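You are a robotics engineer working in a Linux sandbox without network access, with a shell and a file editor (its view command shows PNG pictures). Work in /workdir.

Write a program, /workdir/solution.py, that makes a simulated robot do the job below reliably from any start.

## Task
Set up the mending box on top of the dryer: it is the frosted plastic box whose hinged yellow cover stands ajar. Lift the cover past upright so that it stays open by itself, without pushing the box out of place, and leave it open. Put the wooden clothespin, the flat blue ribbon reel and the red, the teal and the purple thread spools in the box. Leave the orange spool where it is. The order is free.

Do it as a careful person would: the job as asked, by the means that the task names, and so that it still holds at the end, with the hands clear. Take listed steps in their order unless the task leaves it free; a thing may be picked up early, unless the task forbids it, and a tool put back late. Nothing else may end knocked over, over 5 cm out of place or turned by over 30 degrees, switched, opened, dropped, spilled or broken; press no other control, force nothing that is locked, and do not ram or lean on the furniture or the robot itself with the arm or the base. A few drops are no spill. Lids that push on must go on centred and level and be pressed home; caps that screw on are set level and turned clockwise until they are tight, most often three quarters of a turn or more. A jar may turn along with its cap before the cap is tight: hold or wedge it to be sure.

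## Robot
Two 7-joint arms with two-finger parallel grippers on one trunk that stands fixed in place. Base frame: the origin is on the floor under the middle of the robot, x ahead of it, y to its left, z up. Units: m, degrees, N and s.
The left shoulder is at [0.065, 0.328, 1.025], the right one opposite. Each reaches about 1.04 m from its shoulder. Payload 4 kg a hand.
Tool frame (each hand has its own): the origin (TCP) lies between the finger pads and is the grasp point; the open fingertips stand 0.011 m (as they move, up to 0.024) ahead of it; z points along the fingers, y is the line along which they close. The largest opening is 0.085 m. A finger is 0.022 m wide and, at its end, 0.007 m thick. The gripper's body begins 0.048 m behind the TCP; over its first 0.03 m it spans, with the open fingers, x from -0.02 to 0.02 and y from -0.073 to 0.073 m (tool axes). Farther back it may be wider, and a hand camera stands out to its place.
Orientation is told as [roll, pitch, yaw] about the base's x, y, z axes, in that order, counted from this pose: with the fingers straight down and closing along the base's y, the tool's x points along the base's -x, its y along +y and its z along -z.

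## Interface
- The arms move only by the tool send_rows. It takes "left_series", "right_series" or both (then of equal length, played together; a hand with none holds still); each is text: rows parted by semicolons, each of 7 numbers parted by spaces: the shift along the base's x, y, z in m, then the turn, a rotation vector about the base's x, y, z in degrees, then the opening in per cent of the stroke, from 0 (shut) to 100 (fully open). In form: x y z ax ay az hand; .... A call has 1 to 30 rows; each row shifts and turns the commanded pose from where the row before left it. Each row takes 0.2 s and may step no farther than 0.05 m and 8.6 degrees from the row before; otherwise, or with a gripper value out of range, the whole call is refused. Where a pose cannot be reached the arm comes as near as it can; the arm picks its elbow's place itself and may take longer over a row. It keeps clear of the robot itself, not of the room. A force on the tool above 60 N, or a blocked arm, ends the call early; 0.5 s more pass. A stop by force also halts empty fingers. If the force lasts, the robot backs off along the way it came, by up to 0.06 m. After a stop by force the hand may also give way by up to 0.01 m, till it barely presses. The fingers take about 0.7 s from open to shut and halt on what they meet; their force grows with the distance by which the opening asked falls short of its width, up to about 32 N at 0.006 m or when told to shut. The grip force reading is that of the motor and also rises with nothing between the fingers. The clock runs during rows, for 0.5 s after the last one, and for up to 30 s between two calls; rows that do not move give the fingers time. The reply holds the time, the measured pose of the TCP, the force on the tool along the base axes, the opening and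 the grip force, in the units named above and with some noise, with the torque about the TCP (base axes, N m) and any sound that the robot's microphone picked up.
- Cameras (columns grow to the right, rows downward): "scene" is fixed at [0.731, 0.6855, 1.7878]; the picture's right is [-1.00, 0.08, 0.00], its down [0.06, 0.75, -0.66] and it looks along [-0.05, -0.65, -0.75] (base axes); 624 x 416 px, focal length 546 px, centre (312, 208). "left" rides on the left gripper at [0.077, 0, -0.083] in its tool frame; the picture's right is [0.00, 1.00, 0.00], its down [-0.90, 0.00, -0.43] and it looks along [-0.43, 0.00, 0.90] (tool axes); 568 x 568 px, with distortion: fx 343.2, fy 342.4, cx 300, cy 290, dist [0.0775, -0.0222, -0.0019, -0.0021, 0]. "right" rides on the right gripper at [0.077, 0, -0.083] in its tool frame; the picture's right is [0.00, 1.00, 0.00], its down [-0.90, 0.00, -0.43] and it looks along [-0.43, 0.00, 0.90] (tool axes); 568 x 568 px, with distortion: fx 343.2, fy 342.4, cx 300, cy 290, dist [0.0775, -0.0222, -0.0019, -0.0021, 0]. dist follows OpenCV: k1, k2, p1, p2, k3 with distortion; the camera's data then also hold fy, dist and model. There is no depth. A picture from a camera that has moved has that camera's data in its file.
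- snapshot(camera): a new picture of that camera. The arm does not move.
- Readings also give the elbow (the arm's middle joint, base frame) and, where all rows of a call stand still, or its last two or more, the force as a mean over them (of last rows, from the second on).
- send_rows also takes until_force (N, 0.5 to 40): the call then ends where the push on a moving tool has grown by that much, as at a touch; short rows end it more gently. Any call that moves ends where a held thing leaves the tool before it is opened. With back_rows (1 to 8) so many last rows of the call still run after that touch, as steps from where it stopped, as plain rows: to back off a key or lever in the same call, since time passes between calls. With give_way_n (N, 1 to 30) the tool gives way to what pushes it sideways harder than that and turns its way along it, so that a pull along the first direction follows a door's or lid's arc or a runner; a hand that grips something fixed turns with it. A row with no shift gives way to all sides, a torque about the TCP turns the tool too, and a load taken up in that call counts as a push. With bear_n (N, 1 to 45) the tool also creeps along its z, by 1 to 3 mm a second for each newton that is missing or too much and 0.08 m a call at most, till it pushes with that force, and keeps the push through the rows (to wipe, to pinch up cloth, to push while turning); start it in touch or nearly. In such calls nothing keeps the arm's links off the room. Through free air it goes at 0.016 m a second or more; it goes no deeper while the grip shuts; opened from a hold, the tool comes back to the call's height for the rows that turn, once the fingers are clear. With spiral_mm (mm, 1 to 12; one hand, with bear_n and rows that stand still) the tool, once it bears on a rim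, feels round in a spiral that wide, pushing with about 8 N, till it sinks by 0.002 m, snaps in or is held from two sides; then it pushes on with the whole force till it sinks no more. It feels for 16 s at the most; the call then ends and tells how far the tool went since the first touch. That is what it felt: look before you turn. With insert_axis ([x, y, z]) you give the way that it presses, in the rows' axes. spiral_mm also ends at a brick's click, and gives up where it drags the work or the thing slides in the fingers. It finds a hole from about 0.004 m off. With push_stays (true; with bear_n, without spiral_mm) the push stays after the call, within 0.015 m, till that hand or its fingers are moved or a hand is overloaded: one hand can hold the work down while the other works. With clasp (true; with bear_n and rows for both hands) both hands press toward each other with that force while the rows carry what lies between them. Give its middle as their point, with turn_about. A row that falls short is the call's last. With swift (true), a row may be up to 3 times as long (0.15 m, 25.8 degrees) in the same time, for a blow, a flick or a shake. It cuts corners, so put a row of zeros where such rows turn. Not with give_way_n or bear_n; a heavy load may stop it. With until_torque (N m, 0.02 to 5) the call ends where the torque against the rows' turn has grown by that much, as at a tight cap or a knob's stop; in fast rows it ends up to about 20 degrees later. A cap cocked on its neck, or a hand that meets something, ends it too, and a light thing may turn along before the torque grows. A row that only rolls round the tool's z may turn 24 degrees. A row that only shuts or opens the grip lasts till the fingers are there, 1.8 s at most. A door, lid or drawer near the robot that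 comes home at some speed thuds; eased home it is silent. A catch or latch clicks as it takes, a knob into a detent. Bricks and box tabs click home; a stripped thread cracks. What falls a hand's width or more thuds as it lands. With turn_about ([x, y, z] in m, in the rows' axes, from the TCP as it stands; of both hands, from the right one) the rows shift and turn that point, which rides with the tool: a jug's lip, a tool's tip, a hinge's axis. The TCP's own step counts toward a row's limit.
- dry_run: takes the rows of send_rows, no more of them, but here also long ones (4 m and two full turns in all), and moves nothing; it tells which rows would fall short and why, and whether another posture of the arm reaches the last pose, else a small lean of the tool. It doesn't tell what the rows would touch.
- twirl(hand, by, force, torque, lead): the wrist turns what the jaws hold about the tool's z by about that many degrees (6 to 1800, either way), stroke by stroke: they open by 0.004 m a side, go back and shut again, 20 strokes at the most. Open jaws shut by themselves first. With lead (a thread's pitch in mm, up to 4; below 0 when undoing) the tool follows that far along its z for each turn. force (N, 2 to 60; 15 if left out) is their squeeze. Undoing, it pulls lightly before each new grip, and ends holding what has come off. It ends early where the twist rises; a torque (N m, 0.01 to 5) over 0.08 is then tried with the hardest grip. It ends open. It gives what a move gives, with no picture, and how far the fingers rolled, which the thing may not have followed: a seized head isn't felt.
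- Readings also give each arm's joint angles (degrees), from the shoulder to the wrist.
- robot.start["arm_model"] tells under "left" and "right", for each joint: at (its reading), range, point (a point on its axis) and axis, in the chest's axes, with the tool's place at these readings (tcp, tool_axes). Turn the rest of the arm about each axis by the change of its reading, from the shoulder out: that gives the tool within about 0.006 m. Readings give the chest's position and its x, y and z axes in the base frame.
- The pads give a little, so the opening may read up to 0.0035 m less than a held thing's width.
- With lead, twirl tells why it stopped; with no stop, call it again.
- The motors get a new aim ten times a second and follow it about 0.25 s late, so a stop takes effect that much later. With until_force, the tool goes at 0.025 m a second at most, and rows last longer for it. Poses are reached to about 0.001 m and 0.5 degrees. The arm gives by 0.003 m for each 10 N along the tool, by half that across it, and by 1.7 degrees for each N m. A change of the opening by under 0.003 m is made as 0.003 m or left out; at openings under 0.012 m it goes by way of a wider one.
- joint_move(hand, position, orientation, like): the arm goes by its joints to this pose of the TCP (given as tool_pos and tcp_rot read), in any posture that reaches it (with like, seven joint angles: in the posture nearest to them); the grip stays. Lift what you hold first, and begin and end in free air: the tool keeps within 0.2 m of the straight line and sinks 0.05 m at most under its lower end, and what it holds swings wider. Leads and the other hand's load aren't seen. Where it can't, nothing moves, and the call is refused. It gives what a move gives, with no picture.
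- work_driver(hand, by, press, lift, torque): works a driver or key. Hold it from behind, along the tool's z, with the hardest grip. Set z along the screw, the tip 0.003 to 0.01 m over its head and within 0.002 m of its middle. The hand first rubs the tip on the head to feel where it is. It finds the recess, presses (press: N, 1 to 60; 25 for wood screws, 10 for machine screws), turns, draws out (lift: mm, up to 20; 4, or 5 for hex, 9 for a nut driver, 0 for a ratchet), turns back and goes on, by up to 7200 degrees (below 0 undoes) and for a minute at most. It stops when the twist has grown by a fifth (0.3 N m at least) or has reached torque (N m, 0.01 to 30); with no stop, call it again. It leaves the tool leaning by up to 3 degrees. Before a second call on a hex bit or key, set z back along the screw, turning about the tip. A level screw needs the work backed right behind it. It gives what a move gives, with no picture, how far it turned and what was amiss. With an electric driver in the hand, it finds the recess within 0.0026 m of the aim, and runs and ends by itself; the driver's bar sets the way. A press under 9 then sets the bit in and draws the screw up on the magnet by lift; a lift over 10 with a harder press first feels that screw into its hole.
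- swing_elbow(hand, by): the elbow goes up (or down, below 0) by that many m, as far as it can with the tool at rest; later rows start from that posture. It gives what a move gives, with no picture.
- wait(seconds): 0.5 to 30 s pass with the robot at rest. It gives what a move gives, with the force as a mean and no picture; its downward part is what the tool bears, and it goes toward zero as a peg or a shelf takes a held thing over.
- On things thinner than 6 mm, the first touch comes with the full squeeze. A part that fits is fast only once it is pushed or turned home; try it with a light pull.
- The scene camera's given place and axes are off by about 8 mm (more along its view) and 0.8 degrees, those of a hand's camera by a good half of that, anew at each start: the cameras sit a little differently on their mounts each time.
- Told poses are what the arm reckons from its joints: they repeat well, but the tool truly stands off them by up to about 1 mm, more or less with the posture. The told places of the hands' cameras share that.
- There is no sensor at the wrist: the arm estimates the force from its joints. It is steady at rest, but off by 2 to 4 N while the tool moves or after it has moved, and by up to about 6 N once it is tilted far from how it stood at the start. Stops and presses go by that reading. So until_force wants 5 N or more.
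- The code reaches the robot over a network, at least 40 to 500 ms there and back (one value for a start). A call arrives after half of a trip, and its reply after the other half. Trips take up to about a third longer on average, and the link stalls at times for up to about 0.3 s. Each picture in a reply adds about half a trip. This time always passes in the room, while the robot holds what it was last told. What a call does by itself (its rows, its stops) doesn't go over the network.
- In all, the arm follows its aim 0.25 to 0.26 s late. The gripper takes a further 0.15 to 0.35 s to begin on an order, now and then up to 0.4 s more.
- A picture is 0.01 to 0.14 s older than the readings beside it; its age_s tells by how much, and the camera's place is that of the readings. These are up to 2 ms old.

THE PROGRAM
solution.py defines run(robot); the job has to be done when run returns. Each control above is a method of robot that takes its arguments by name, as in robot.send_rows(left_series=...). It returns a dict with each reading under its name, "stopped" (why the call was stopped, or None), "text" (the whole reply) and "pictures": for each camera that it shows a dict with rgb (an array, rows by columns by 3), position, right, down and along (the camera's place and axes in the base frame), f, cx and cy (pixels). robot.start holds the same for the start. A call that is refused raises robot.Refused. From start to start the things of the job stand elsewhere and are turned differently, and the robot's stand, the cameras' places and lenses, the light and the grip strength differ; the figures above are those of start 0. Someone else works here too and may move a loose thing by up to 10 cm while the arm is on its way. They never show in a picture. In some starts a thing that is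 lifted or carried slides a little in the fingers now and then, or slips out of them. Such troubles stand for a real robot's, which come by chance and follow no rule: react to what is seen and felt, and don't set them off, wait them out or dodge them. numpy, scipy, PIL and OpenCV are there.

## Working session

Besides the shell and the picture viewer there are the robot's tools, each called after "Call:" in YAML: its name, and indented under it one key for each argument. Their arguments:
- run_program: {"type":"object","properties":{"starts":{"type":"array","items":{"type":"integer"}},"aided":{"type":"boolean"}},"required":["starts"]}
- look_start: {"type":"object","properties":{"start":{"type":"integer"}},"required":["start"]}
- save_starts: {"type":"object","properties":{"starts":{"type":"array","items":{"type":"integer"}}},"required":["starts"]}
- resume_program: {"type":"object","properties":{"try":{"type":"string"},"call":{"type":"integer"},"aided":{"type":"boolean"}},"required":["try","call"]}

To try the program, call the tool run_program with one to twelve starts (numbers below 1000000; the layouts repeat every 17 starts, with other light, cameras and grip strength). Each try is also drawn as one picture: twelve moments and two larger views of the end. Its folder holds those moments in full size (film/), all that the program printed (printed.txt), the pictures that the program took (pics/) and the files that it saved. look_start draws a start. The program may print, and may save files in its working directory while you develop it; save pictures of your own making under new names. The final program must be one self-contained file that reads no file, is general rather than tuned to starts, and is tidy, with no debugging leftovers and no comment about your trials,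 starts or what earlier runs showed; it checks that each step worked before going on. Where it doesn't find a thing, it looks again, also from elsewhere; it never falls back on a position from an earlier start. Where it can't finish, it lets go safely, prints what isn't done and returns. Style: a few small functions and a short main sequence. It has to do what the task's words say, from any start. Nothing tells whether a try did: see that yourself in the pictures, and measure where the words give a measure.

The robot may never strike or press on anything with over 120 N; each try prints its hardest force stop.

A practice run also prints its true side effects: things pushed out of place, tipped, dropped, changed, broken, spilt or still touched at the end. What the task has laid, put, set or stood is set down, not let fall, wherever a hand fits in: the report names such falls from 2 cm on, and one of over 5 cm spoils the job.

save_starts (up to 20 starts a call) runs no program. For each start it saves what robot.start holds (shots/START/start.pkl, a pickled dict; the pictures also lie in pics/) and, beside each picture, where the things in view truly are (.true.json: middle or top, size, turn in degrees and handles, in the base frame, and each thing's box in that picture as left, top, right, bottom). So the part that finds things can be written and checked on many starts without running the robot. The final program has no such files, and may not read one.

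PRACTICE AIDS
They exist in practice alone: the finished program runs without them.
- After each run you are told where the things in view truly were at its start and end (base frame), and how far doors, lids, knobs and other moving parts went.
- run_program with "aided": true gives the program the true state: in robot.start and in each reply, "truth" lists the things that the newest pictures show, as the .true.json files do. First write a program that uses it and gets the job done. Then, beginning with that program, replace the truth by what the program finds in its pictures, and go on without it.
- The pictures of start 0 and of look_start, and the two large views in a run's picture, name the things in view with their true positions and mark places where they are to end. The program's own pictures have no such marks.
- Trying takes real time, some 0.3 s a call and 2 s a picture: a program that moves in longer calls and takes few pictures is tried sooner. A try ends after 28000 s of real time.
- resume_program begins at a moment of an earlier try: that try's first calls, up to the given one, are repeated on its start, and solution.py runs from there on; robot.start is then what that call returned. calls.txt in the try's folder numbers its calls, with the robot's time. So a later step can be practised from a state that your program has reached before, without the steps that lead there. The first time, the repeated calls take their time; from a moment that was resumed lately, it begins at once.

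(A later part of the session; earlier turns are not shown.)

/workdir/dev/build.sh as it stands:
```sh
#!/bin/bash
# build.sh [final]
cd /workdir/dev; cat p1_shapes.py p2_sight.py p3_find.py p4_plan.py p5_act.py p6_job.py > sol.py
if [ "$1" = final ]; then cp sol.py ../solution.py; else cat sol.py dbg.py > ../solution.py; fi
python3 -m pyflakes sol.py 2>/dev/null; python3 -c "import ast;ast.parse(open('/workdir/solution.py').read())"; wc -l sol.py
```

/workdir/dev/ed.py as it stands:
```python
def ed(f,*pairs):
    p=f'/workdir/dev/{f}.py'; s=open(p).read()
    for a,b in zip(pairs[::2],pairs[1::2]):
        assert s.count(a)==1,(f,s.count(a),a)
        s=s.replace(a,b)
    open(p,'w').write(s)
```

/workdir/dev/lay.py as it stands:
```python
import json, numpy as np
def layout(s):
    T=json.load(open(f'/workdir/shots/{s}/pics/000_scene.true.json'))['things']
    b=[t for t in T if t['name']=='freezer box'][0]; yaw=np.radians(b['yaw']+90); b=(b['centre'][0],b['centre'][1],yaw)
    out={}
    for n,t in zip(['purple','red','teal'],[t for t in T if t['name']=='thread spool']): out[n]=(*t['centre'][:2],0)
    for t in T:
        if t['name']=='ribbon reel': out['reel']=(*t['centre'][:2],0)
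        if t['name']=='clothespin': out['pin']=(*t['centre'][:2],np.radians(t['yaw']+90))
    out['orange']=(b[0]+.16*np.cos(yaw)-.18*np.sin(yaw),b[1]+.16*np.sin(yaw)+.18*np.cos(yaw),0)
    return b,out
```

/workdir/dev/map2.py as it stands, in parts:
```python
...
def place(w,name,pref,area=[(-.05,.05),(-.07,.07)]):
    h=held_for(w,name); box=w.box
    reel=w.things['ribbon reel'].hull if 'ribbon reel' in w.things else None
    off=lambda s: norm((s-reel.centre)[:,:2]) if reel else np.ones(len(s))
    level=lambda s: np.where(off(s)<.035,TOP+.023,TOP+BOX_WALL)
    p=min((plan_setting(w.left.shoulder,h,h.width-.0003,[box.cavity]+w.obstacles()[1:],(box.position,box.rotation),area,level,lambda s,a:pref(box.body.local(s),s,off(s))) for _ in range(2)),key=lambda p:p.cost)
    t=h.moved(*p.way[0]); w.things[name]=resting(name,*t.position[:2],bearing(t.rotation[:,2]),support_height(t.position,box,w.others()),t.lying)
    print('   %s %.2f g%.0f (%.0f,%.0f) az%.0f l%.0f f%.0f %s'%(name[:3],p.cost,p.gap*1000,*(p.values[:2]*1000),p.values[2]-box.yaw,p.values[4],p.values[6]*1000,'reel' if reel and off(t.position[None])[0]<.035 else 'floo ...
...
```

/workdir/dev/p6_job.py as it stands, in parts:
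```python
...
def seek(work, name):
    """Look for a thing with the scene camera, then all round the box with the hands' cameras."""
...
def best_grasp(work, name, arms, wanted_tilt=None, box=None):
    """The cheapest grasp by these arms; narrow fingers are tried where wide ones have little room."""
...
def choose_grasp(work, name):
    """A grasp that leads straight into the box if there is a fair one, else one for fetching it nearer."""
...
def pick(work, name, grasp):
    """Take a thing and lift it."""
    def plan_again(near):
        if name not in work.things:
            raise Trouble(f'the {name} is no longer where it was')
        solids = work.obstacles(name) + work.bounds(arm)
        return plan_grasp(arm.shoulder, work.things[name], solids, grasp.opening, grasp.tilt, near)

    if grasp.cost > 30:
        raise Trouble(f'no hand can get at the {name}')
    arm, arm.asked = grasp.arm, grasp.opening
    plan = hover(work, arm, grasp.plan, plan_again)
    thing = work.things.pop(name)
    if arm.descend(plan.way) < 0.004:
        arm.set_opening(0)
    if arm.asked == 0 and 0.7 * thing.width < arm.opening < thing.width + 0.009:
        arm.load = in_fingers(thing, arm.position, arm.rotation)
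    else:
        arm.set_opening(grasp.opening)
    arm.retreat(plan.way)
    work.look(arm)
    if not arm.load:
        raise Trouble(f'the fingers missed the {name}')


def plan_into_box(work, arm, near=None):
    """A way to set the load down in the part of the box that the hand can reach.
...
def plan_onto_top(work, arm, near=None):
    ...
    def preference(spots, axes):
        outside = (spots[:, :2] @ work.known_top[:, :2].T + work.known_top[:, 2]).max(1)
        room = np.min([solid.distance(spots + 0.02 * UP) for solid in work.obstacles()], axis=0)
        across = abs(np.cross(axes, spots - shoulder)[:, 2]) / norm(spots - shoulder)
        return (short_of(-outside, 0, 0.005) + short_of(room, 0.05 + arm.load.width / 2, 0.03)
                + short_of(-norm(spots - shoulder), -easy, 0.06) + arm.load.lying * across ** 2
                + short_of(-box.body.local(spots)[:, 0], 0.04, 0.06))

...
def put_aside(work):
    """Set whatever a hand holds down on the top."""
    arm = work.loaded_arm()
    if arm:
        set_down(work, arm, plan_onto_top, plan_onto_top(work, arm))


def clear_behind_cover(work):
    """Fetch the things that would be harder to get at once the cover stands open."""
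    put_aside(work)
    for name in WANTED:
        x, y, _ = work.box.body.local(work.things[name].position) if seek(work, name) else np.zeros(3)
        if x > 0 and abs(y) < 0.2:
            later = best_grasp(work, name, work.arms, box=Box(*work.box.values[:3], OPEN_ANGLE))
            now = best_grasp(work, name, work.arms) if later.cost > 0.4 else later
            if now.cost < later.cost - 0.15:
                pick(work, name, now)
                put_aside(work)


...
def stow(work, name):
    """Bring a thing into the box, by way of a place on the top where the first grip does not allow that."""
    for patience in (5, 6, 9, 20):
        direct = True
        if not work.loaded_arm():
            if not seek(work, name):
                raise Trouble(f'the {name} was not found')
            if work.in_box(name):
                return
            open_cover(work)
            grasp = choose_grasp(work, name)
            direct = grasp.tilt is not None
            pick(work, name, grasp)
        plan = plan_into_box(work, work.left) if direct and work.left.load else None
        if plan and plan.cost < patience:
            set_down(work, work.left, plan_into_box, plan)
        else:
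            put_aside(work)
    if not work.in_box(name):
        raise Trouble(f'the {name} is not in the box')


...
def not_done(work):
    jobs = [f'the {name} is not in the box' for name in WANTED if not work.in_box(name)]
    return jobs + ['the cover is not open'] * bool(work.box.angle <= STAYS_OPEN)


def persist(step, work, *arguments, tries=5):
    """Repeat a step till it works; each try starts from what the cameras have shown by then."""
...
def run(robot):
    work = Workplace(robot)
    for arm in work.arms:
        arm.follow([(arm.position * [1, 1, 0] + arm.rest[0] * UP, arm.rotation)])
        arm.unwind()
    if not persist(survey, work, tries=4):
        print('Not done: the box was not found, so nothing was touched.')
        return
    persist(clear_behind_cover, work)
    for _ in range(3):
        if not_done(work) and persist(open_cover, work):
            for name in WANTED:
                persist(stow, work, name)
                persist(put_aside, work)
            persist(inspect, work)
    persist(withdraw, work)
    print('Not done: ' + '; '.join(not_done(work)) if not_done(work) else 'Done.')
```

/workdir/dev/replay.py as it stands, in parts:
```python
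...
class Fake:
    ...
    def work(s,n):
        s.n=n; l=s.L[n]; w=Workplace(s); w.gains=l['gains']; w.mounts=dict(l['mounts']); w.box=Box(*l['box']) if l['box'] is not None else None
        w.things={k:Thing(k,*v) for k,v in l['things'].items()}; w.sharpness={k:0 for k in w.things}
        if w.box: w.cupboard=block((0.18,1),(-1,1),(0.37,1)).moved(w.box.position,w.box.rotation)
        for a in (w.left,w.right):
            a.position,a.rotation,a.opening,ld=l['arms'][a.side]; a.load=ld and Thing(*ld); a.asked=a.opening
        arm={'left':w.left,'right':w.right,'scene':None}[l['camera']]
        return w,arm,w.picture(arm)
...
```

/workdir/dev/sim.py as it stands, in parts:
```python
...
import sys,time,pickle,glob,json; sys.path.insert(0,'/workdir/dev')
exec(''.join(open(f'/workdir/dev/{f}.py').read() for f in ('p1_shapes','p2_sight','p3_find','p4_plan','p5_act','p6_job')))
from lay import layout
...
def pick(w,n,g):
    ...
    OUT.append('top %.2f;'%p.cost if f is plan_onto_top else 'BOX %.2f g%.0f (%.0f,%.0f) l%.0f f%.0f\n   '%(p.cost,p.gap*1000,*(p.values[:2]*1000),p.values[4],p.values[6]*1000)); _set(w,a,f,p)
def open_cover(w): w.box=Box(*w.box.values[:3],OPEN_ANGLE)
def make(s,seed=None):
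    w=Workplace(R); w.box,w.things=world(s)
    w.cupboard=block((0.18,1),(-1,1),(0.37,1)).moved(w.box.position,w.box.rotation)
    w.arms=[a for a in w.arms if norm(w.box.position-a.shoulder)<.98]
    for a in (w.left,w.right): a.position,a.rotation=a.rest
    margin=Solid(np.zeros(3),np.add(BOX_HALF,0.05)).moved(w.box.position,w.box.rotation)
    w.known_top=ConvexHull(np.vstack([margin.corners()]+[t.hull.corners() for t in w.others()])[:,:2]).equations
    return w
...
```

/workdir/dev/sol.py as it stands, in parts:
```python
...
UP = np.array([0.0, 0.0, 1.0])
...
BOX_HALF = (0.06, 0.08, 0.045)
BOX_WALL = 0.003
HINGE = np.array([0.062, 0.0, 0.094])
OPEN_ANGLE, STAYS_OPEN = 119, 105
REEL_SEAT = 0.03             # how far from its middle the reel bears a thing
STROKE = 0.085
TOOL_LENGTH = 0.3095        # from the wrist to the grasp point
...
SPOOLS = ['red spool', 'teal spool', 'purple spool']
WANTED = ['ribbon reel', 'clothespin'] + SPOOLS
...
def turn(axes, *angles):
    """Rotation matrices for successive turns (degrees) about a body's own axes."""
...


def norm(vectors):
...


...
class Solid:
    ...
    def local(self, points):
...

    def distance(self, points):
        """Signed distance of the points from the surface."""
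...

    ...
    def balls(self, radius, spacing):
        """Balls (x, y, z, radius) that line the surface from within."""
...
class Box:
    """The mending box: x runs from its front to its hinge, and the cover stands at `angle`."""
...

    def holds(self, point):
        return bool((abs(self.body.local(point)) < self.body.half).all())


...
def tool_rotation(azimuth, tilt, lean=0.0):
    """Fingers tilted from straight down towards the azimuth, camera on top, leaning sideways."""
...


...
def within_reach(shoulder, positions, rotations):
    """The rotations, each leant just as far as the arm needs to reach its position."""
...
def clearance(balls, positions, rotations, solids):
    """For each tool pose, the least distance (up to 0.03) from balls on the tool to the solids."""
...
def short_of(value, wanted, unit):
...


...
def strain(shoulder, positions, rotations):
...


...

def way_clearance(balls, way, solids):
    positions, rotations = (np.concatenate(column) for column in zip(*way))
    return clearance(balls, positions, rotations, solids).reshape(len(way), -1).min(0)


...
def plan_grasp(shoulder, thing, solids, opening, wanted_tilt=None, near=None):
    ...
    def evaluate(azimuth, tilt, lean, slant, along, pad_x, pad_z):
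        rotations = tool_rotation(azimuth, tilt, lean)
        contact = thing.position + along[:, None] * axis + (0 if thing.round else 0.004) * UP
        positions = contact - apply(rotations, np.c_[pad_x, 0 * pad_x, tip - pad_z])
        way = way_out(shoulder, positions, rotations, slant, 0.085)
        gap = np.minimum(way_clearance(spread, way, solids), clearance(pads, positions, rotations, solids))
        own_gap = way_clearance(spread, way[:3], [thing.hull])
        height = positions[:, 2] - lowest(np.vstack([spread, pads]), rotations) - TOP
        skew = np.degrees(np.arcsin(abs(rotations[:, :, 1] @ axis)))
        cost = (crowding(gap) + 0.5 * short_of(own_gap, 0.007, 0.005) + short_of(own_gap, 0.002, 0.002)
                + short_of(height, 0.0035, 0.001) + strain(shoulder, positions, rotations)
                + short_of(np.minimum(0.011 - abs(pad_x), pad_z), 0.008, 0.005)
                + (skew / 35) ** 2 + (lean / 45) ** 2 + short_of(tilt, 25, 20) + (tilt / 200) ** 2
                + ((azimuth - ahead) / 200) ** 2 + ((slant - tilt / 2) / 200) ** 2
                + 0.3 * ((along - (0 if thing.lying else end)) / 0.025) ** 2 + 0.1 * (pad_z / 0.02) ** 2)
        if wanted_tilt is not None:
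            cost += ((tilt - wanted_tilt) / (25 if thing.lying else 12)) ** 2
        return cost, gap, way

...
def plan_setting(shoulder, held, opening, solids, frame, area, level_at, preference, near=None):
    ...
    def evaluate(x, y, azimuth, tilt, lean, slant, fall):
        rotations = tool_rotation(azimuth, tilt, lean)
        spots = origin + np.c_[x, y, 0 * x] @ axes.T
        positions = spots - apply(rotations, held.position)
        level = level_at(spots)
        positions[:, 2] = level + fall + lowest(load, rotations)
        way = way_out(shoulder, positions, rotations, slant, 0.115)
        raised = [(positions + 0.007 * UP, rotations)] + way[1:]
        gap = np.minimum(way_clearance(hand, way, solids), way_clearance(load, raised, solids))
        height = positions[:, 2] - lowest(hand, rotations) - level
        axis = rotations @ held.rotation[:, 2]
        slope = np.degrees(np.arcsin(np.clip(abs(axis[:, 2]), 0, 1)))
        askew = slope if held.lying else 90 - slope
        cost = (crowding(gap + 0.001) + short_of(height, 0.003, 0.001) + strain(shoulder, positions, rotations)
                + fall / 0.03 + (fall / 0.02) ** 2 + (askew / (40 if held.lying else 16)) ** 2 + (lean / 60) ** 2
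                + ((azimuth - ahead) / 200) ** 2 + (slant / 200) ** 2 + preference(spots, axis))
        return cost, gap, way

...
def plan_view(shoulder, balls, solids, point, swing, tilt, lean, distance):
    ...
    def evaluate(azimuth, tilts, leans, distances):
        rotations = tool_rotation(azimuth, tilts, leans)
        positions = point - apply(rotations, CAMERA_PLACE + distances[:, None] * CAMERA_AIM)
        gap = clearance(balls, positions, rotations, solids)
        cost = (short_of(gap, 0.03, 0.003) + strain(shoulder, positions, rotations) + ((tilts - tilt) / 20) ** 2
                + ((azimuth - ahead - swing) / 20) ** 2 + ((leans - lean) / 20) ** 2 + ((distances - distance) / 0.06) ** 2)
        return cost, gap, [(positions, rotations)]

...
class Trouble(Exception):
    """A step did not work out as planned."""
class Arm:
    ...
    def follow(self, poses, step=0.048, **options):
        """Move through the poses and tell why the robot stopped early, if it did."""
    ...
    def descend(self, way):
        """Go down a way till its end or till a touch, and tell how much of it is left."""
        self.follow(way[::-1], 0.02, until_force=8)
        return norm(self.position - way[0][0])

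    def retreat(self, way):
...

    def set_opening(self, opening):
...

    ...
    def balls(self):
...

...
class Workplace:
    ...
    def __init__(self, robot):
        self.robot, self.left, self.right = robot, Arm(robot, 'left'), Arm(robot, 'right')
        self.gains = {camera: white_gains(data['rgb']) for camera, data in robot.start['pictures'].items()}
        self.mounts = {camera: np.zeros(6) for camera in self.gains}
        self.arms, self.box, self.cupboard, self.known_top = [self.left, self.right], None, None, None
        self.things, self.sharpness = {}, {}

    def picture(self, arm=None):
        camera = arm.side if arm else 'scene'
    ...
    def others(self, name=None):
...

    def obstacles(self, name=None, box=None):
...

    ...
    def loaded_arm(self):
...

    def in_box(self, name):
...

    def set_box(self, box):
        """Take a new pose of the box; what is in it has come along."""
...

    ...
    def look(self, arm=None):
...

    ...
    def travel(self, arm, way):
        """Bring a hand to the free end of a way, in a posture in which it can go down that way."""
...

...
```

```bash
cd /workdir/dev; export OMP_NUM_THREADS=1 OPENBLAS_NUM_THREADS=1; mkdir -p old2; cp p?_*.py old2/; python3 - <<'E'
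from ed import ed
ed('p4_plan','''def way_clearance(balls, way, solids):''','''def overhead(shoulder, position, rotation):
    """Poses straight above a pose: the hand comes and goes through them."""
    places = [position + rise * UP for rise in (0.035, 0.07, 0.105)]
    return [(place, within_reach(shoulder, place, rotation)) for place in places]


def forearm_clearance(shoulder, positions, rotations, solids):
    wrists = positions - TOOL_LENGTH * rotations[..., 2]
    points = wrists + np.linspace(0.06, 0.3, 5)[:, None, None] * (shoulder - wrists)
    return np.min([solid.distance(points) for solid in solids], axis=(0, 1)) - 0.045


def way_clearance(balls, way, solids):''',
'''        gap = np.minimum(way_clearance(spread, way, solids), clearance(pads, positions, rotations, solids))
''','''        gap = np.min([way_clearance(spread, way, solids), clearance(pads, positions, rotations, solids),
                      way_clearance(spread, overhead(shoulder, *way[-1]), solids) - 0.006,
                      forearm_clearance(shoulder, positions, rotations, solids)], axis=0)
''',
'''        gap = np.minimum(way_clearance(hand, way, solids), way_clearance(load, raised, solids))
''','''        gap = np.min([way_clearance(hand, way + overhead(shoulder, *way[-1])[:2], solids),
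                      way_clearance(load, raised, solids),
                      forearm_clearance(shoulder, positions, rotations, solids)], axis=0)
''',
'''        gap = clearance(balls, positions, rotations, solids)
        cost = (short_of(gap, 0.03, 0.003) + strain(shoulder, positions, rotations) + ((tilts - tilt) / 20) ** 2
                + ((azimuth - ahead - swing) / 20) ** 2 + ((leans - lean) / 20) ** 2 + ((distances - distance) / 0.06) ** 2)
''','''        gap = way_clearance(balls, [(positions, rotations)] + overhead(shoulder, positions, rotations)[1:], solids)
        cost = (short_of(gap, 0.03, 0.003) + strain(shoulder, positions, rotations)
                + ((azimuth - ahead - swing) / 20) ** 2 + ((tilts - tilt) / 20) ** 2 + ((leans - lean) / 20) ** 2
                + ((distances - distance) / 0.06) ** 2)
''')
ed('p1_shapes','''    def holds(self, point):''','''    def shifted(self, shift):
        return Box(*self.values + [*shift[:2], 0, 0])

    def holds(self, point):''')
ed('p5_act','''        self.follow(way[::-1], 0.02, until_force=8)
        return norm(self.position - way[0][0])
''','''        stopped = self.follow(way[::-1], 0.02, until_force=8)
        left = self.position - way[0][0]
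        if not stopped and norm(left) > 0.0025:
            self.follow([(self.position + left, self.rotation)])   # ease off a touch too light for a stop
        return norm(left)
''',
'''        self.things, self.sharpness = {}, {}
''','''        self.things, self.sharpness = {}, {}
        self.box_shift, self.kept_free = np.zeros(3), []
''')
ed('p6_job','''    if grasp.cost > 30:''','''    if grasp.cost > 12:''',
'''for solid in work.obstacles()], axis=0)
        across''','''for solid in work.obstacles() + work.kept_free], axis=0)
        across''',
'''def clear_behind_cover(work):''','''def wall_grip(box):
    """The way out of a pose in which the fingers straddle the box's left wall, in front of the cover."""
    rotation = tool_rotation(box.yaw, 42)
    grip = box.position + box.rotation @ [-0.025, 0.0785, 0.083]
    return [(grip - back * rotation[:, 2], rotation) for back in (0.016, 0.045, 0.075, 0.105)]


def slide_box(work, wanted_shift):
    """Draw the box by its wall till it stands off its own place by the wanted shift."""
    arm, shift = work.left, wanted_shift - work.box_shift
    if norm(shift) < 0.004:
        return
    put_aside(work)
    arm.asked = 0.025
    work.travel(arm, wall_grip(work.box))
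    work.look(arm)
    way = wall_grip(work.box)
    if arm.descend(way) < 0.004:
        arm.set_opening(0)
        arm.follow([(way[0][0] + shift, way[0][1])], 0.004)
        drawn = (arm.position - way[0][0]) * [1, 1, 0]
        work.set_box(work.box.shifted(drawn))
        work.box_shift = work.box_shift + drawn
        arm.set_opening(0.025)
    arm.retreat(wall_grip(work.box))
    work.look(arm)
    if norm(work.box_shift - wanted_shift) > 0.004:
        raise Trouble('the box did not slide to where it should')


def make_room(work, name, grasp):
    """A better grasp of a thing that stands too close behind the box, got by drawing the box forward a little."""
    best, chosen = grasp.cost - 1, None
    for direction in (130, 155, 180, 205, 230):
        shift = BOX_LEEWAY * turn('Z', work.box.yaw + direction)[:, 0]
        box = work.box.shifted(shift - work.box_shift)
        in_way = [thing.name for thing in work.others(name) if not work.in_box(thing.name)
                  and box.body.distance(thing.hull.balls(0.004, 0.008)[:, :3]).min() < 0.012]
        if set(in_way) <= set(WANTED):
            cost = best_grasp(work, name, work.arms, box=box).cost + 0.2 * len(in_way)
            if cost < best:
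                best, chosen = cost, (shift, box, in_way)
    if not chosen:
        return grasp
    shift, box, in_way = chosen
    work.kept_free = [box.body, box.shifted(-shift).body]
    for other in in_way:
        pick(work, other, best_grasp(work, other, work.arms))
        put_aside(work)
    slide_box(work, shift)
    return best_grasp(work, name, work.arms)


def fetch(work, name, grasp):
    """Move a thing to the open part of the top, leaving the box in its place."""
    pick(work, name, make_room(work, name, grasp) if grasp.cost > 3 else grasp)
    put_aside(work)
    slide_box(work, np.zeros(3))


def clear_behind_cover(work):''',
'''            if now.cost < later.cost - 0.15:
                pick(work, name, now)
                put_aside(work)
''','''            if now.cost < later.cost - 0.15 or now.cost > 3:
                fetch(work, name, now)
''',
'''    for patience in (5, 6, 9, 20):
        direct = True
        if not work.loaded_arm():
            if not seek(work, name):
                raise Trouble(f'the {name} was not found')
            if work.in_box(name):
                return
            open_cover(work)
            grasp = choose_grasp(work, name)
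            direct = grasp.tilt is not None
            pick(work, name, grasp)
        plan = plan_into_box(work, work.left) if direct and work.left.load else None
''','''    for patience in (5, 6, 9, 20):
        if not work.loaded_arm():
            if not seek(work, name):
                raise Trouble(f'the {name} was not found')
            if work.in_box(name):
                return
            open_cover(work)
            grasp = choose_grasp(work, name)
            if grasp.tilt is None or grasp.cost > 3:
                fetch(work, name, grasp)
                continue
            pick(work, name, grasp)
        plan = plan_into_box(work, work.left) if work.left.load else None
''',
'''            persist(inspect, work)
    persist(withdraw, work)''','''            persist(inspect, work)
    persist(slide_box, work, np.zeros(3))
    persist(withdraw, work)''',
'''    return jobs + ['the cover is not open'] * bool(work.box.angle <= STAYS_OPEN)''','''    jobs += ['the cover is not open'] * bool(work.box.angle <= STAYS_OPEN)
    return jobs + ['the box is not back in its place'] * bool(norm(work.box_shift) > 0.004)''')
ed('p1_shapes','''BOX_WALL = 0.003
''','''BOX_WALL = 0.003
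BOX_LEEWAY = 0.043          # how far the box may be drawn aside for a moment
''','REEL_SEAT = 0.03             #','REEL_SEAT = 0.03            #')
E
sed -i 's/^def open_cover(w): /_sl=slide_box\ndef slide_box(w,s):\n    CUR["w"]=.003\n    if norm(s-w.box_shift)>.004: OUT.append("SLIDE %s"%(s*1000))\n    _sl(w,s)\ndef open_cover(w): /' sim.py
(python3 sim.py 9 4 > s1.txt 2>&1 &) ; python3 sim.py 6 14 13 > s2.txt 2>&1; sleep 5; cat s1.txt s2.txt; ./build.sh
```

```text
L9 207s Pr:clo 0.34 g14 t67 top 0.23; SLIDE [-43.   0.   0.] Pr:pur 0.54 g6 t78 top 2.19; SLIDE [0. 0. 0.] OPEN
    Pr:rib 0.03 g24 t25 top 2.75; Pl:rib 0.08 g16 t35 BOX 0.48 g5 (8,-0) l-0 f5
    Pl:clo 1.78 g5 t21 BOX 0.16 g8 (11,21) l8 f0
    Pl:red 0.05 g24 t34 BOX 0.49 g4 (30,-48) l-1 f4
    Pl:tea 0.05 g23 t34 BOX 0.94 g5 (21,-14) l-1 f0
    Pl:pur 0.05 g24 t34 BOX 0.96 g5 (-13,-4) l-0 f0
    []
L6 95s Pr:pur 0.15 g14 t61 top 0.00; OPEN
    Pl:rib 0.10 g22 t57 top 0.05; Pl:rib 0.04 g24 t28 BOX 0.23 g5 (0,1) l-0 f0
    Pl:clo 0.22 g24 t26 BOX 0.14 g7 (8,-19) l-0 f0
    Pl:red 0.05 g19 t29 BOX 0.17 g5 (28,48) l-0 f0
    Pl:tea 0.04 g24 t28 BOX 0.89 g7 (17,9) l-0 f0
    Pl:pur 0.04 g21 t28 BOX 1.03 g5 (-19,10) l1 f0
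    []
L14 114s Pr:tea 0.56 g5 t82 top 0.00; OPEN
    Pr:rib 0.12 g19 t59 top 0.00; Pl:rib 0.05 g24 t35 BOX 0.74 g4 (8,4) l4 f7
    Pl:clo 0.35 g10 t35 BOX 1.65 g5 (16,25) l3 f0
    Pl:red 0.05 g24 t35 BOX 0.92 g7 (28,1) l-0 f0
    Pl:tea 0.05 g24 t35 BOX 0.95 g5 (-5,-11) l1 f0
    Pl:pur 0.05 g24 t35 BOX 1.46 g3 (30,53) l-6 f11
    []
L13 81s OPEN
    Pl:rib 0.07 g15 t28 BOX 0.23 g5 (3,1) l-0 f0
    Pl:clo 0.23 g24 t27 BOX 0.14 g7 (10,-18) l-1 f0
    Pl:red 0.04 g24 t28 BOX 0.27 g4 (28,48) l2 f0
    Pl:tea 0.05 g18 t28 BOX 0.89 g7 (19,8) l-0 f0
    Pr:pur 0.33 g8 t81 top 0.00; Pl:pur 0.04 g24 t28 BOX 0.99 g5 (-18,9) l-0 f0
    []
1305 sol.py
```

```bash
cd /workdir/dev; export OMP_NUM_THREADS=1 OPENBLAS_NUM_THREADS=1; python3 - <<'E'
from ed import ed
ed('p6_job','''    seats = [corner] + [reel + along * ahead[:, 0] for along in (0.018, -0.018) if reel.any()]
    areas = [(box.body.local(seat)[:2, None] + [-0.012, 0.012]).clip(floor[:, :1], floor[:, 1:])
             for seat in seats if near is None and load.name in SPOOLS]
''','''    on_reel = [(0.018, 0, 0), (-0.018, 0, 0)] if load.round else [(0, -0.021 * side, 0)]
    seats = [corner] * (load.name in SPOOLS) + [reel + ahead @ seat for seat in on_reel if reel.any()]
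    areas = [(box.body.local(seat)[:2, None] + [-0.012, 0.012]).clip(floor[:, :1], floor[:, 1:])
             for seat in seats if near is None]
''','np.add(BOX_HALF, 0.05)','np.add(BOX_HALF, 0.1)',
'''    put_aside(work)
    slide_box(work, np.zeros(3))
''','''    put_aside(work)
    slide_box(work, np.zeros(3))
    work.kept_free = []
''')
E
sed -i 's/np.add(BOX_HALF,0.05)/np.add(BOX_HALF,0.1)/' sim.py; (python3 sim.py 9 > s1.txt 2>&1 &) ; python3 sim.py 14 4 > s2.txt 2>&1; sleep 5; cat s1.txt s2.txt; ./build.sh
```

```text
L9 189s Pr:clo 0.34 g14 t67 top 0.07; SLIDE [-43.   0.   0.] Pr:pur 0.55 g6 t78 top 0.00; SLIDE [0. 0. 0.] OPEN
    Pr:rib 0.03 g24 t25 top 0.03; Pl:rib 0.06 g19 t33 BOX 0.53 g4 (7,-1) l-1 f6
    Pl:clo 0.25 g24 t33 BOX 0.15 g6 (14,19) l2 f0
    Pl:red 0.05 g24 t34 BOX 0.80 g3 (29,-48) l-4 f2
    Pl:tea 0.05 g24 t33 BOX 0.90 g7 (23,-8) l-0 f0
    Pl:pur 0.05 g24 t34 BOX 1.03 g5 (-11,-7) l-3 f0
    []
L14 108s Pr:tea 0.42 g5 t83 top 0.00; OPEN
    Pr:rib 0.12 g20 t64 top 0.00; Pl:rib 0.05 g23 t35 BOX 0.75 g4 (9,5) l4 f7
    Pl:clo 0.35 g10 t34 BOX 0.17 g5 (16,-15) l-2 f0
    Pl:red 0.05 g24 t35 BOX 0.81 g3 (26,54) l4 f3
    Pl:tea 0.05 g24 t35 BOX 0.89 g7 (23,16) l-0 f0
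    Pl:pur 0.05 g24 t35 BOX 1.15 g4 (-12,8) l5 f1
    []
L4 113s OPEN
    Pl:rib 0.06 g24 t40 BOX 1.26 g4 (13,5) l6 f12
    Pl:clo 0.57 g24 t40 BOX 0.26 g4 (17,-16) l-2 f1
    Pl:red 0.74 g24 t49 BOX 0.92 g6 (31,10) l0 f0
    Pl:tea 0.98 g5 t83 top 0.00; Pl:tea 0.06 g24 t39 BOX 0.99 g5 (-6,8) l2 f0
    Pl:pur 0.06 g24 t39 BOX 2.68 g4 (32,-44) l-12 f21
    []
1307 sol.py
```

Call:
run_program:
  starts: [9,6,13,21,19,25]
  aided: true

```text
start 9: the program ran to its end; ended at 561 s after 204 calls; force stops 0; side effects: none; picture: runs/012_start9/film.png
truly, at the start (base frame, m): freezer box lid middle [0.856, 0.07, 1.105], turned to 28.8 degrees (shut 0.0, open 125.0); clothespin middle [0.753, 0.139, 0.983], turned 153.0 degrees; freezer box middle [0.85, 0.07, 1.025], turned -90.0 degrees; ribbon reel middle [0.855, -0.206, 0.99], turned -146.0 degrees; thread spool middle [0.979, 0.053, 1.002], turned -17.0 degrees; thread spool middle [0.746, -0.102, 1.002], turned 9.0 degrees; thread spool middle [0.877, 0.233, 1.002], turned 33.0 degrees; dryer chime key middle [0.553, -0.246, 0.873], slid to -0.0 (shut 0.0, open 0.002); dryer low heat key middle [0.553, -0.189, 0.873], slid to -0.0 (shut 0.0, open 0.002); washer chime key middle [0.553, 0.49, 0.873], slid to -0.0 (shut 0.0, open 0.002); dryer more dry key middle [0.553, -0.132, 0.873], slid to -0.0 (shut 0.0, open 0.002); washer soak key middle [0.553, 0.547, 0.873], slid to -0.0 (shut 0.0, open 0.002); dryer power key middle [0.553, 0.124, 0.851], slid to -0.0 (shut 0.0, open 0.002); dryer program dial middle [0.546, 0.041, 0.902], turned to 0.0 degrees (shut 0.0, open 315.0); washer hot key middle [0.553, 0.604, 0.873], slid to -0.0 (shut 0.0, open 0.002); dryer start key middle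 [0.553, -0.049, 0.851], slid to -0.0 (shut 0.0, open 0.002)
truly, at the end (base frame, m): freezer box lid middle [0.946, 0.074, 1.131], turned to 118.3 degrees (shut 0.0, open 125.0); clothespin middle [0.871, 0.099, 1.007], turned 101.0 degrees; freezer box middle [0.853, 0.074, 1.025], turned -90.0 degrees; ribbon reel middle [0.863, 0.078, 0.994], turned -121.0 degrees; thread spool middle [0.821, 0.054, 1.017], turned -42.0 degrees; thread spool middle [0.881, 0.031, 1.006], turned 4.0 degrees; thread spool middle [0.881, 0.074, 1.026], turned 13.0 degrees; dryer chime key middle [0.553, -0.246, 0.873], slid to -0.0 (shut 0.0, open 0.002); dryer low heat key middle [0.553, -0.189, 0.873], slid to -0.0 (shut 0.0, open 0.002)
truly, parts that move: freezer box lid turns from 0 (shut) to 125 (open) degrees: 28.8 at the start, 28.1 to 118.3 on the way, 118.3 at the end; dryer chime key slides from 0 (shut) to 2 (open) mm: -0 at the start, -0 to -0 on the way, -0 at the end; dryer low heat key slides from 0 (shut) to 2 (open) mm: -0 at the start, -0 to -0 on the way, -0 at the end; washer chime key slides from 0 (shut) to 2 (open) mm: -0 at the start, -0 to -0 on the way, -0 at the end; dryer more dry key slides from 0 (shut) to 2 (open) mm: -0 at the start, -0 to -0 on the way, -0 at the end; washer soak key slides from 0 (shut) to 2 (open) mm: -0 at the start, -0 to -0 on the way, -0 at the end; dryer power key slides from 0 (shut) to 2 (open) mm: -0 at the start, -0 to -0 on the way, -0 at the end; dryer program dial turns from 0 (shut) to 315 (open) degrees: 0 at the start, 0 to 0 on the way, 0 at the end
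Done.

start 6: the program ran to its end; ended at 821 s after 255 calls; force stops 0; side effects: none; picture: runs/012_start6/film.png
truly, at the start (base frame, m): freezer box lid middle [0.796, 0.01, 1.105], turned to 28.8 degrees (shut 0.0, open 125.0); clothespin middle [0.65, 0.03, 0.983], turned -138.0 degrees; freezer box middle [0.792, 0.014, 1.025], turned -135.0 degrees; ribbon reel middle [0.775, -0.342, 0.99], turned -150.0 degrees; thread spool middle [0.991, -0.007, 1.002], turned -24.0 degrees; thread spool middle [0.746, -0.151, 1.002], turned 4.0 degrees; thread spool middle [0.738, 0.19, 1.002], turned -36.0 degrees; dryer program dial middle [0.556, 0.209, 0.902], turned to 0.0 degrees (shut 0.0, open 315.0); dryer start key middle [0.498, 0.14, 0.851], slid to -0.0 (shut 0.0, open 0.002); dryer more dry key middle [0.439, 0.081, 0.873], slid to -0.0 (shut 0.0, open 0.002); dryer power key middle [0.62, 0.262, 0.851], slid to -0.0 (shut 0.0, open 0.002); dryer low heat key middle [0.399, 0.041, 0.873], slid to -0.0 (shut 0.0, open 0.002); clothespin jaw middle [0.651, 0.029, 0.991], turned to -0.0 degrees (shut 0.0, open 16.0); dryer chime key middle [0.359, 0.001, 0.873], slid to -0.0 (shut 0.0, open 0.002); washer water valve middle [0.835, -0.623, 1.113], turned to 0.0 degrees (shut -90.0, open 0.0)
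truly, at the end (base frame, m): freezer box lid middle [0.858, -0.052, 1.13], turned to 119.0 degrees (shut 0.0, open 125.0); clothespin middle [0.787, -0.006, 1.007], turned -131.0 degrees; freezer box middle [0.792, 0.014, 1.025], turned -135.0 degrees; ribbon reel middle [0.794, 0.015, 0.994], turned -136.0 degrees; thread spool middle [0.596, -0.012, 1.002], turned -59.0 degrees; thread spool middle [0.717, -0.26, 1.002], turned -11.0 degrees; thread spool middle [0.738, 0.19, 1.002], turned -36.0 degrees; dryer program dial middle [0.556, 0.209, 0.902], turned to 0.0 degrees (shut 0.0, open 315.0)
truly, parts that move: freezer box lid turns from 0 (shut) to 125 (open) degrees: 28.8 at the start, 28.8 to 119 on the way, 119 at the end; dryer program dial turns from 0 (shut) to 315 (open) degrees: 0 at the start, 0 to 0 on the way, 0 at the end; dryer start key slides from 0 (shut) to 2 (open) mm: -0 at the start, -0 to -0 on the way, -0 at the end; dryer more dry key slides from 0 (shut) to 2 (open) mm: -0 at the start, -0 to -0 on the way, -0 at the end; dryer power key slides from 0 (shut) to 2 (open) mm: -0 at the start, -0 to -0 on the way, -0 at the end; dryer low heat key slides from 0 (shut) to 2 (open) mm: -0 at the start, -0 to -0 on the way, -0 at the end; clothespin jaw turns from 0 (shut) to 16 (open) degrees: -0 at the start, -0 to -0 on the way, -0 at the end; dryer chime key slides from 0 (shut) to 2 (open) mm: -0 at the start, -0 to -0 on the way, -0 at the end
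Trouble: the left hand did not arrive (None)
Trouble: the left hand did not arrive (None)
Trouble: the left hand did not arrive (None)
Trouble: the left hand did not arrive (None)
Trouble: the left hand did not arrive (None)
Trouble: the left hand did not arrive (None)
Trouble: the left hand did not arrive (None)
Trouble: the left hand did not arrive (None)
Trouble: the left hand did not arrive (None)
Trouble: the left hand did not arrive (None)
Trouble: the left hand did not arrive (None)
Trouble: the left hand did not arrive (None)
Trouble: the left hand did not arrive (None)
Trouble: the left hand did not arrive (None)
Trouble: the left hand did not arrive (None)
Trouble: the left hand did not arrive (None)
Trouble: the left hand did not arrive (None)
Trouble: the left hand did not arrive (None)
Trouble: the left hand did not arrive (None)
Trouble: the left hand did not arrive (None)
Trouble: the left hand did not arrive (None)
Trouble: the left hand did not arrive (None)
Trouble: the left hand did not arrive (None)
Trouble: the left hand did not arrive (None)
Trouble: the left hand did not arrive (None)
Not done: the red spool is not in the box; the teal spool is not in the box; the purple spool is not in the box; the cover is not open

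start 13: the program ran to its end; ended at 418 s after 150 calls; force stops 0; side effects: none; picture: runs/012_start13/film.png
truly, at the start (base frame, m): freezer box lid middle [0.796, 0.01, 1.105], turned to 28.8 degrees (shut 0.0, open 125.0); clothespin middle [0.624, -0.023, 0.983], turned -97.0 degrees; freezer box middle [0.792, 0.014, 1.025], turned -135.0 degrees; ribbon reel middle [0.566, -0.158, 0.99], turned -171.0 degrees; thread spool middle [0.984, -0.049, 1.002], turned 33.0 degrees; thread spool middle [0.465, -0.092, 1.002], turned -137.0 degrees; thread spool middle [0.723, 0.076, 1.002], turned 140.0 degrees; dryer program dial middle [0.556, 0.209, 0.902], turned to 0.0 degrees (shut 0.0, open 315.0); dryer start key middle [0.498, 0.14, 0.851], slid to -0.0 (shut 0.0, open 0.002); dryer more dry key middle [0.439, 0.081, 0.873], slid to -0.0 (shut 0.0, open 0.002); dryer power key middle [0.62, 0.262, 0.851], slid to -0.0 (shut 0.0, open 0.002); dryer low heat key middle [0.399, 0.041, 0.873], slid to -0.0 (shut 0.0, open 0.002); clothespin jaw middle [0.626, -0.023, 0.991], turned to -0.0 degrees (shut 0.0, open 16.0)
truly, at the end (base frame, m): freezer box lid middle [0.858, -0.052, 1.131], turned to 118.3 degrees (shut 0.0, open 125.0); freezer box middle [0.792, 0.013, 1.025], turned -135.0 degrees; ribbon reel middle [0.8, 0.008, 0.994], turned -159.0 degrees; thread spool middle [0.789, 0.024, 1.026], turned -15.0 degrees; thread spool middle [0.849, 0.027, 1.006], turned -92.0 degrees; thread spool middle [0.817, 0.005, 1.026], turned 148.0 degrees; dryer program dial middle [0.556, 0.209, 0.902], turned to 0.0 degrees (shut 0.0, open 315.0)
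truly, parts that move: freezer box lid turns from 0 (shut) to 125 (open) degrees: 28.8 at the start, 28.8 to 118.3 on the way, 118.3 at the end; dryer program dial turns from 0 (shut) to 315 (open) degrees: 0 at the start, 0 to 0 on the way, 0 at the end; dryer start key slides from 0 (shut) to 2 (open) mm: -0 at the start, -0 to -0 on the way, -0 at the end; dryer more dry key slides from 0 (shut) to 2 (open) mm: -0 at the start, -0 to -0 on the way, -0 at the end; dryer power key slides from 0 (shut) to 2 (open) mm: -0 at the start, -0 to -0 on the way, -0 at the end; dryer low heat key slides from 0 (shut) to 2 (open) mm: -0 at the start, -0 to -0 on the way, -0 at the end; clothespin jaw turns from 0 (shut) to 16 (open) degrees: -0 at the start, -0 to -0 on the way, -0 at the end
Done.

start 21: the program ran to its end; ended at 407 s after 140 calls; force stops 0; side effects: none; picture: runs/012_start21/film.png
truly, at the start (base frame, m): freezer box lid middle [0.867, 0.01, 1.105], turned to 28.8 degrees (shut 0.0, open 125.0); clothespin middle [0.641, -0.074, 0.983], turned -38.0 degrees; freezer box middle [0.863, 0.014, 1.025], turned -135.0 degrees; ribbon reel middle [0.756, -0.22, 0.99], turned 54.0 degrees; thread spool middle [0.812, 0.197, 1.002], turned 103.0 degrees; thread spool middle [0.8, -0.273, 1.002], turned 9.0 degrees; thread spool middle [0.948, 0.098, 1.002], turned 158.0 degrees; clothespin jaw middle [0.643, -0.072, 0.991], turned to -0.0 degrees (shut 0.0, open 16.0); dryer program dial middle [0.627, 0.209, 0.902], turned to 0.0 degrees (shut 0.0, open 315.0); dryer more dry key middle [0.51, 0.081, 0.873], slid to -0.0 (shut 0.0, open 0.002); dryer start key middle [0.569, 0.14, 0.851], slid to -0.0 (shut 0.0, open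 0.002); dryer low heat key middle [0.47, 0.041, 0.873], slid to -0.0 (shut 0.0, open 0.002); dryer chime key middle [0.429, 0.001, 0.873], slid to -0.0 (shut 0.0, open 0.002); dryer power key middle [0.691, 0.262, 0.851], slid to -0.0 (shut 0.0, open 0.002)
truly, at the end (base frame, m): freezer box lid middle [0.929, -0.052, 1.131], turned to 117.9 degrees (shut 0.0, open 125.0); clothespin middle [0.873, -0.004, 1.007], turned 52.0 degrees; freezer box middle [0.863, 0.013, 1.025], turned -135.0 degrees; ribbon reel middle [0.88, 0.014, 0.994], turned 52.0 degrees; thread spool middle [0.86, -0.043, 1.006], turned 89.0 degrees; thread spool middle [0.899, 0.009, 1.026], turned 17.0 degrees; thread spool middle [0.865, 0.035, 1.026], turned 162.0 degrees; dryer program dial middle [0.627, 0.209, 0.902], turned to 0.0 degrees (shut 0.0, open 315.0)
truly, parts that move: freezer box lid turns from 0 (shut) to 125 (open) degrees: 28.8 at the start, 28.8 to 117.9 on the way, 117.9 at the end; clothespin jaw turns from 0 (shut) to 16 (open) degrees: -0 at the start, -0 to -0 on the way, -0 at the end; dryer program dial turns from 0 (shut) to 315 (open) degrees: 0 at the start, 0 to 0 on the way, 0 at the end; dryer more dry key slides from 0 (shut) to 2 (open) mm: -0 at the start, -0 to -0 on the way, -0 at the end; dryer start key slides from 0 (shut) to 2 (open) mm: -0 at the start, -0 to -0 on the way, -0 at the end; dryer low heat key slides from 0 (shut) to 2 (open) mm: -0 at the start, -0 to -0 on the way, -0 at the end; dryer chime key slides from 0 (shut) to 2 (open) mm: -0 at the start, -0 to -0 on the way, -0 at the end; dryer power key slides from 0 (shut) to 2 (open) mm: -0 at the start, -0 to -0 on the way, -0 at the end
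Done.

start 19: the program ran to its end; ended at 372 s after 142 calls; force stops 0; side effects: none; picture: runs/012_start19/film.png
truly, at the start (base frame, m): freezer box lid middle [0.856, 0.12, 1.105], turned to 28.8 degrees (shut 0.0, open 125.0); clothespin middle [0.68, 0.186, 0.983], turned -29.0 degrees; freezer box middle [0.85, 0.12, 1.025], turned -90.0 degrees; ribbon reel middle [0.939, -0.065, 0.99], turned -108.0 degrees; thread spool middle [0.699, 0.27, 1.002], turned -68.0 degrees; thread spool middle [0.745, -0.125, 1.002], turned -126.0 degrees; thread spool middle [0.886, 0.369, 1.002], turned -36.0 degrees; dryer chime key middle [0.553, -0.196, 0.873], slid to -0.0 (shut 0.0, open 0.002); clothespin jaw middle [0.681, 0.188, 0.991], turned to -0.0 degrees (shut 0.0, open 16.0); dryer power key middle [0.553, 0.174, 0.851], slid to -0.0 (shut 0.0, open 0.002); dryer low heat key middle [0.553, -0.139, 0.873], slid to -0.0 (shut 0.0, open 0.002); washer chime key middle [0.553, 0.54, 0.873], slid to -0.0 (shut 0.0, open 0.002); dryer program dial middle [0.546, 0.091, 0.902], turned to 0.0 degrees (shut 0.0, open 315.0); dryer more dry key middle [0.553, -0.082, 0.873], slid to -0.0 (shut 0.0, open 0.002); washer soak key middle [0.553, 0.597, 0.873], slid to -0.0 (shut 0.0, open 0.002); washer hot key middle [0.553, 0.654, 0.873], slid to -0.0 (shut 0.0, open 0.002)
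truly, at the end (base frame, m): freezer box lid middle [0.943, 0.12, 1.131], turned to 118.1 degrees (shut 0.0, open 125.0); clothespin middle [0.857, 0.142, 1.007], turned -80.0 degrees; freezer box middle [0.851, 0.12, 1.025], turned -90.0 degrees; ribbon reel middle [0.852, 0.122, 0.994], turned -62.0 degrees; thread spool middle [0.829, 0.116, 1.026], turned -67.0 degrees; thread spool middle [0.881, 0.076, 1.006], turned -124.0 degrees; thread spool middle [0.866, 0.118, 1.026], turned -52.0 degrees; dryer chime key middle [0.553, -0.196, 0.873], slid to -0.0 (shut 0.0, open 0.002)
truly, parts that move: freezer box lid turns from 0 (shut) to 125 (open) degrees: 28.8 at the start, 28.8 to 118.1 on the way, 118.1 at the end; dryer chime key slides from 0 (shut) to 2 (open) mm: -0 at the start, -0 to -0 on the way, -0 at the end; clothespin jaw turns from 0 (shut) to 16 (open) degrees: -0 at the start, -0 to -0 on the way, -0 at the end; dryer power key slides from 0 (shut) to 2 (open) mm: -0 at the start, -0 to -0 on the way, -0 at the end; dryer low heat key slides from 0 (shut) to 2 (open) mm: -0 at the start, -0 to -0 on the way, -0 at the end; washer chime key slides from 0 (shut) to 2 (open) mm: -0 at the start, -0 to -0 on the way, -0 at the end; dryer program dial turns from 0 (shut) to 315 (open) degrees: 0 at the start, 0 to 0 on the way, 0 at the end; dryer more dry key slides from 0 (shut) to 2 (open) mm: -0 at the start, -0 to -0 on the way, -0 at the end
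Done.

start 25: the program ran to its end; ended at 405 s after 144 calls; force stops 0; side effects: none; picture: runs/012_start25/film.png
truly, at the start (base frame, m): freezer box lid middle [0.856, 0.07, 1.105], turned to 28.8 degrees (shut 0.0, open 125.0); clothespin middle [0.76, -0.252, 0.983], turned 20.0 degrees; freezer box middle [0.85, 0.07, 1.025], turned -90.0 degrees; ribbon reel middle [0.956, -0.248, 0.99], turned -59.0 degrees; thread spool middle [0.874, 0.314, 1.002], turned -48.0 degrees; thread spool middle [0.884, -0.099, 1.002], turned 100.0 degrees; thread spool middle [0.762, 0.282, 1.002], turned -44.0 degrees; dryer chime key middle [0.553, -0.246, 0.873], slid to -0.0 (shut 0.0, open 0.002); dryer low heat key middle [0.553, -0.189, 0.873], slid to -0.0 (shut 0.0, open 0.002); washer chime key middle [0.553, 0.49, 0.873], slid to -0.0 (shut 0.0, open 0.002); dryer more dry key middle [0.553, -0.132, 0.873], slid to -0.0 (shut 0.0, open 0.002); washer soak key middle [0.553, 0.547, 0.873], slid to -0.0 (shut 0.0, open 0.002); dryer power key middle [0.553, 0.124, 0.851], slid to -0.0 (shut 0.0, open 0.002); dryer program dial middle [0.546, 0.041, 0.902], turned to 0.0 degrees (shut 0.0, open 315.0); washer hot key middle [0.553, 0.604, 0.873], slid to -0.0 (shut 0.0, open 0.002); clothespin jaw middle [0.759, -0.25, 0.991], turned to -0.0 degrees (shut 0.0, open 16.0)
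truly, at the end (base frame, m): freezer box lid middle [0.942, 0.07, 1.131], turned to 118.0 degrees (shut 0.0, open 125.0); freezer box middle [0.85, 0.07, 1.025], turned -90.0 degrees; ribbon reel middle [0.858, 0.072, 0.994], turned -3.0 degrees; thread spool middle [0.826, 0.07, 1.026], turned -51.0 degrees; thread spool middle [0.873, 0.023, 1.006], turned 110.0 degrees; thread spool middle [0.871, 0.061, 1.026], turned -54.0 degrees; dryer chime key middle [0.553, -0.246, 0.873], slid to -0.0 (shut 0.0, open 0.002); dryer low heat key middle [0.553, -0.189, 0.873], slid to -0.0 (shut 0.0, open 0.002)
truly, parts that move: freezer box lid turns from 0 (shut) to 125 (open) degrees: 28.8 at the start, 28.8 to 118 on the way, 118 at the end; dryer chime key slides from 0 (shut) to 2 (open) mm: -0 at the start, -0 to -0 on the way, -0 at the end; dryer low heat key slides from 0 (shut) to 2 (open) mm: -0 at the start, -0 to -0 on the way, -0 at the end; washer chime key slides from 0 (shut) to 2 (open) mm: -0 at the start, -0 to -0 on the way, -0 at the end; dryer more dry key slides from 0 (shut) to 2 (open) mm: -0 at the start, -0 to -0 on the way, -0 at the end; washer soak key slides from 0 (shut) to 2 (open) mm: -0 at the start, -0 to -0 on the way, -0 at the end; dryer power key slides from 0 (shut) to 2 (open) mm: -0 at the start, -0 to -0 on the way, -0 at the end; dryer program dial turns from 0 (shut) to 315 (open) degrees: 0 at the start, 0 to 0 on the way, 0 at the end
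Done.
```

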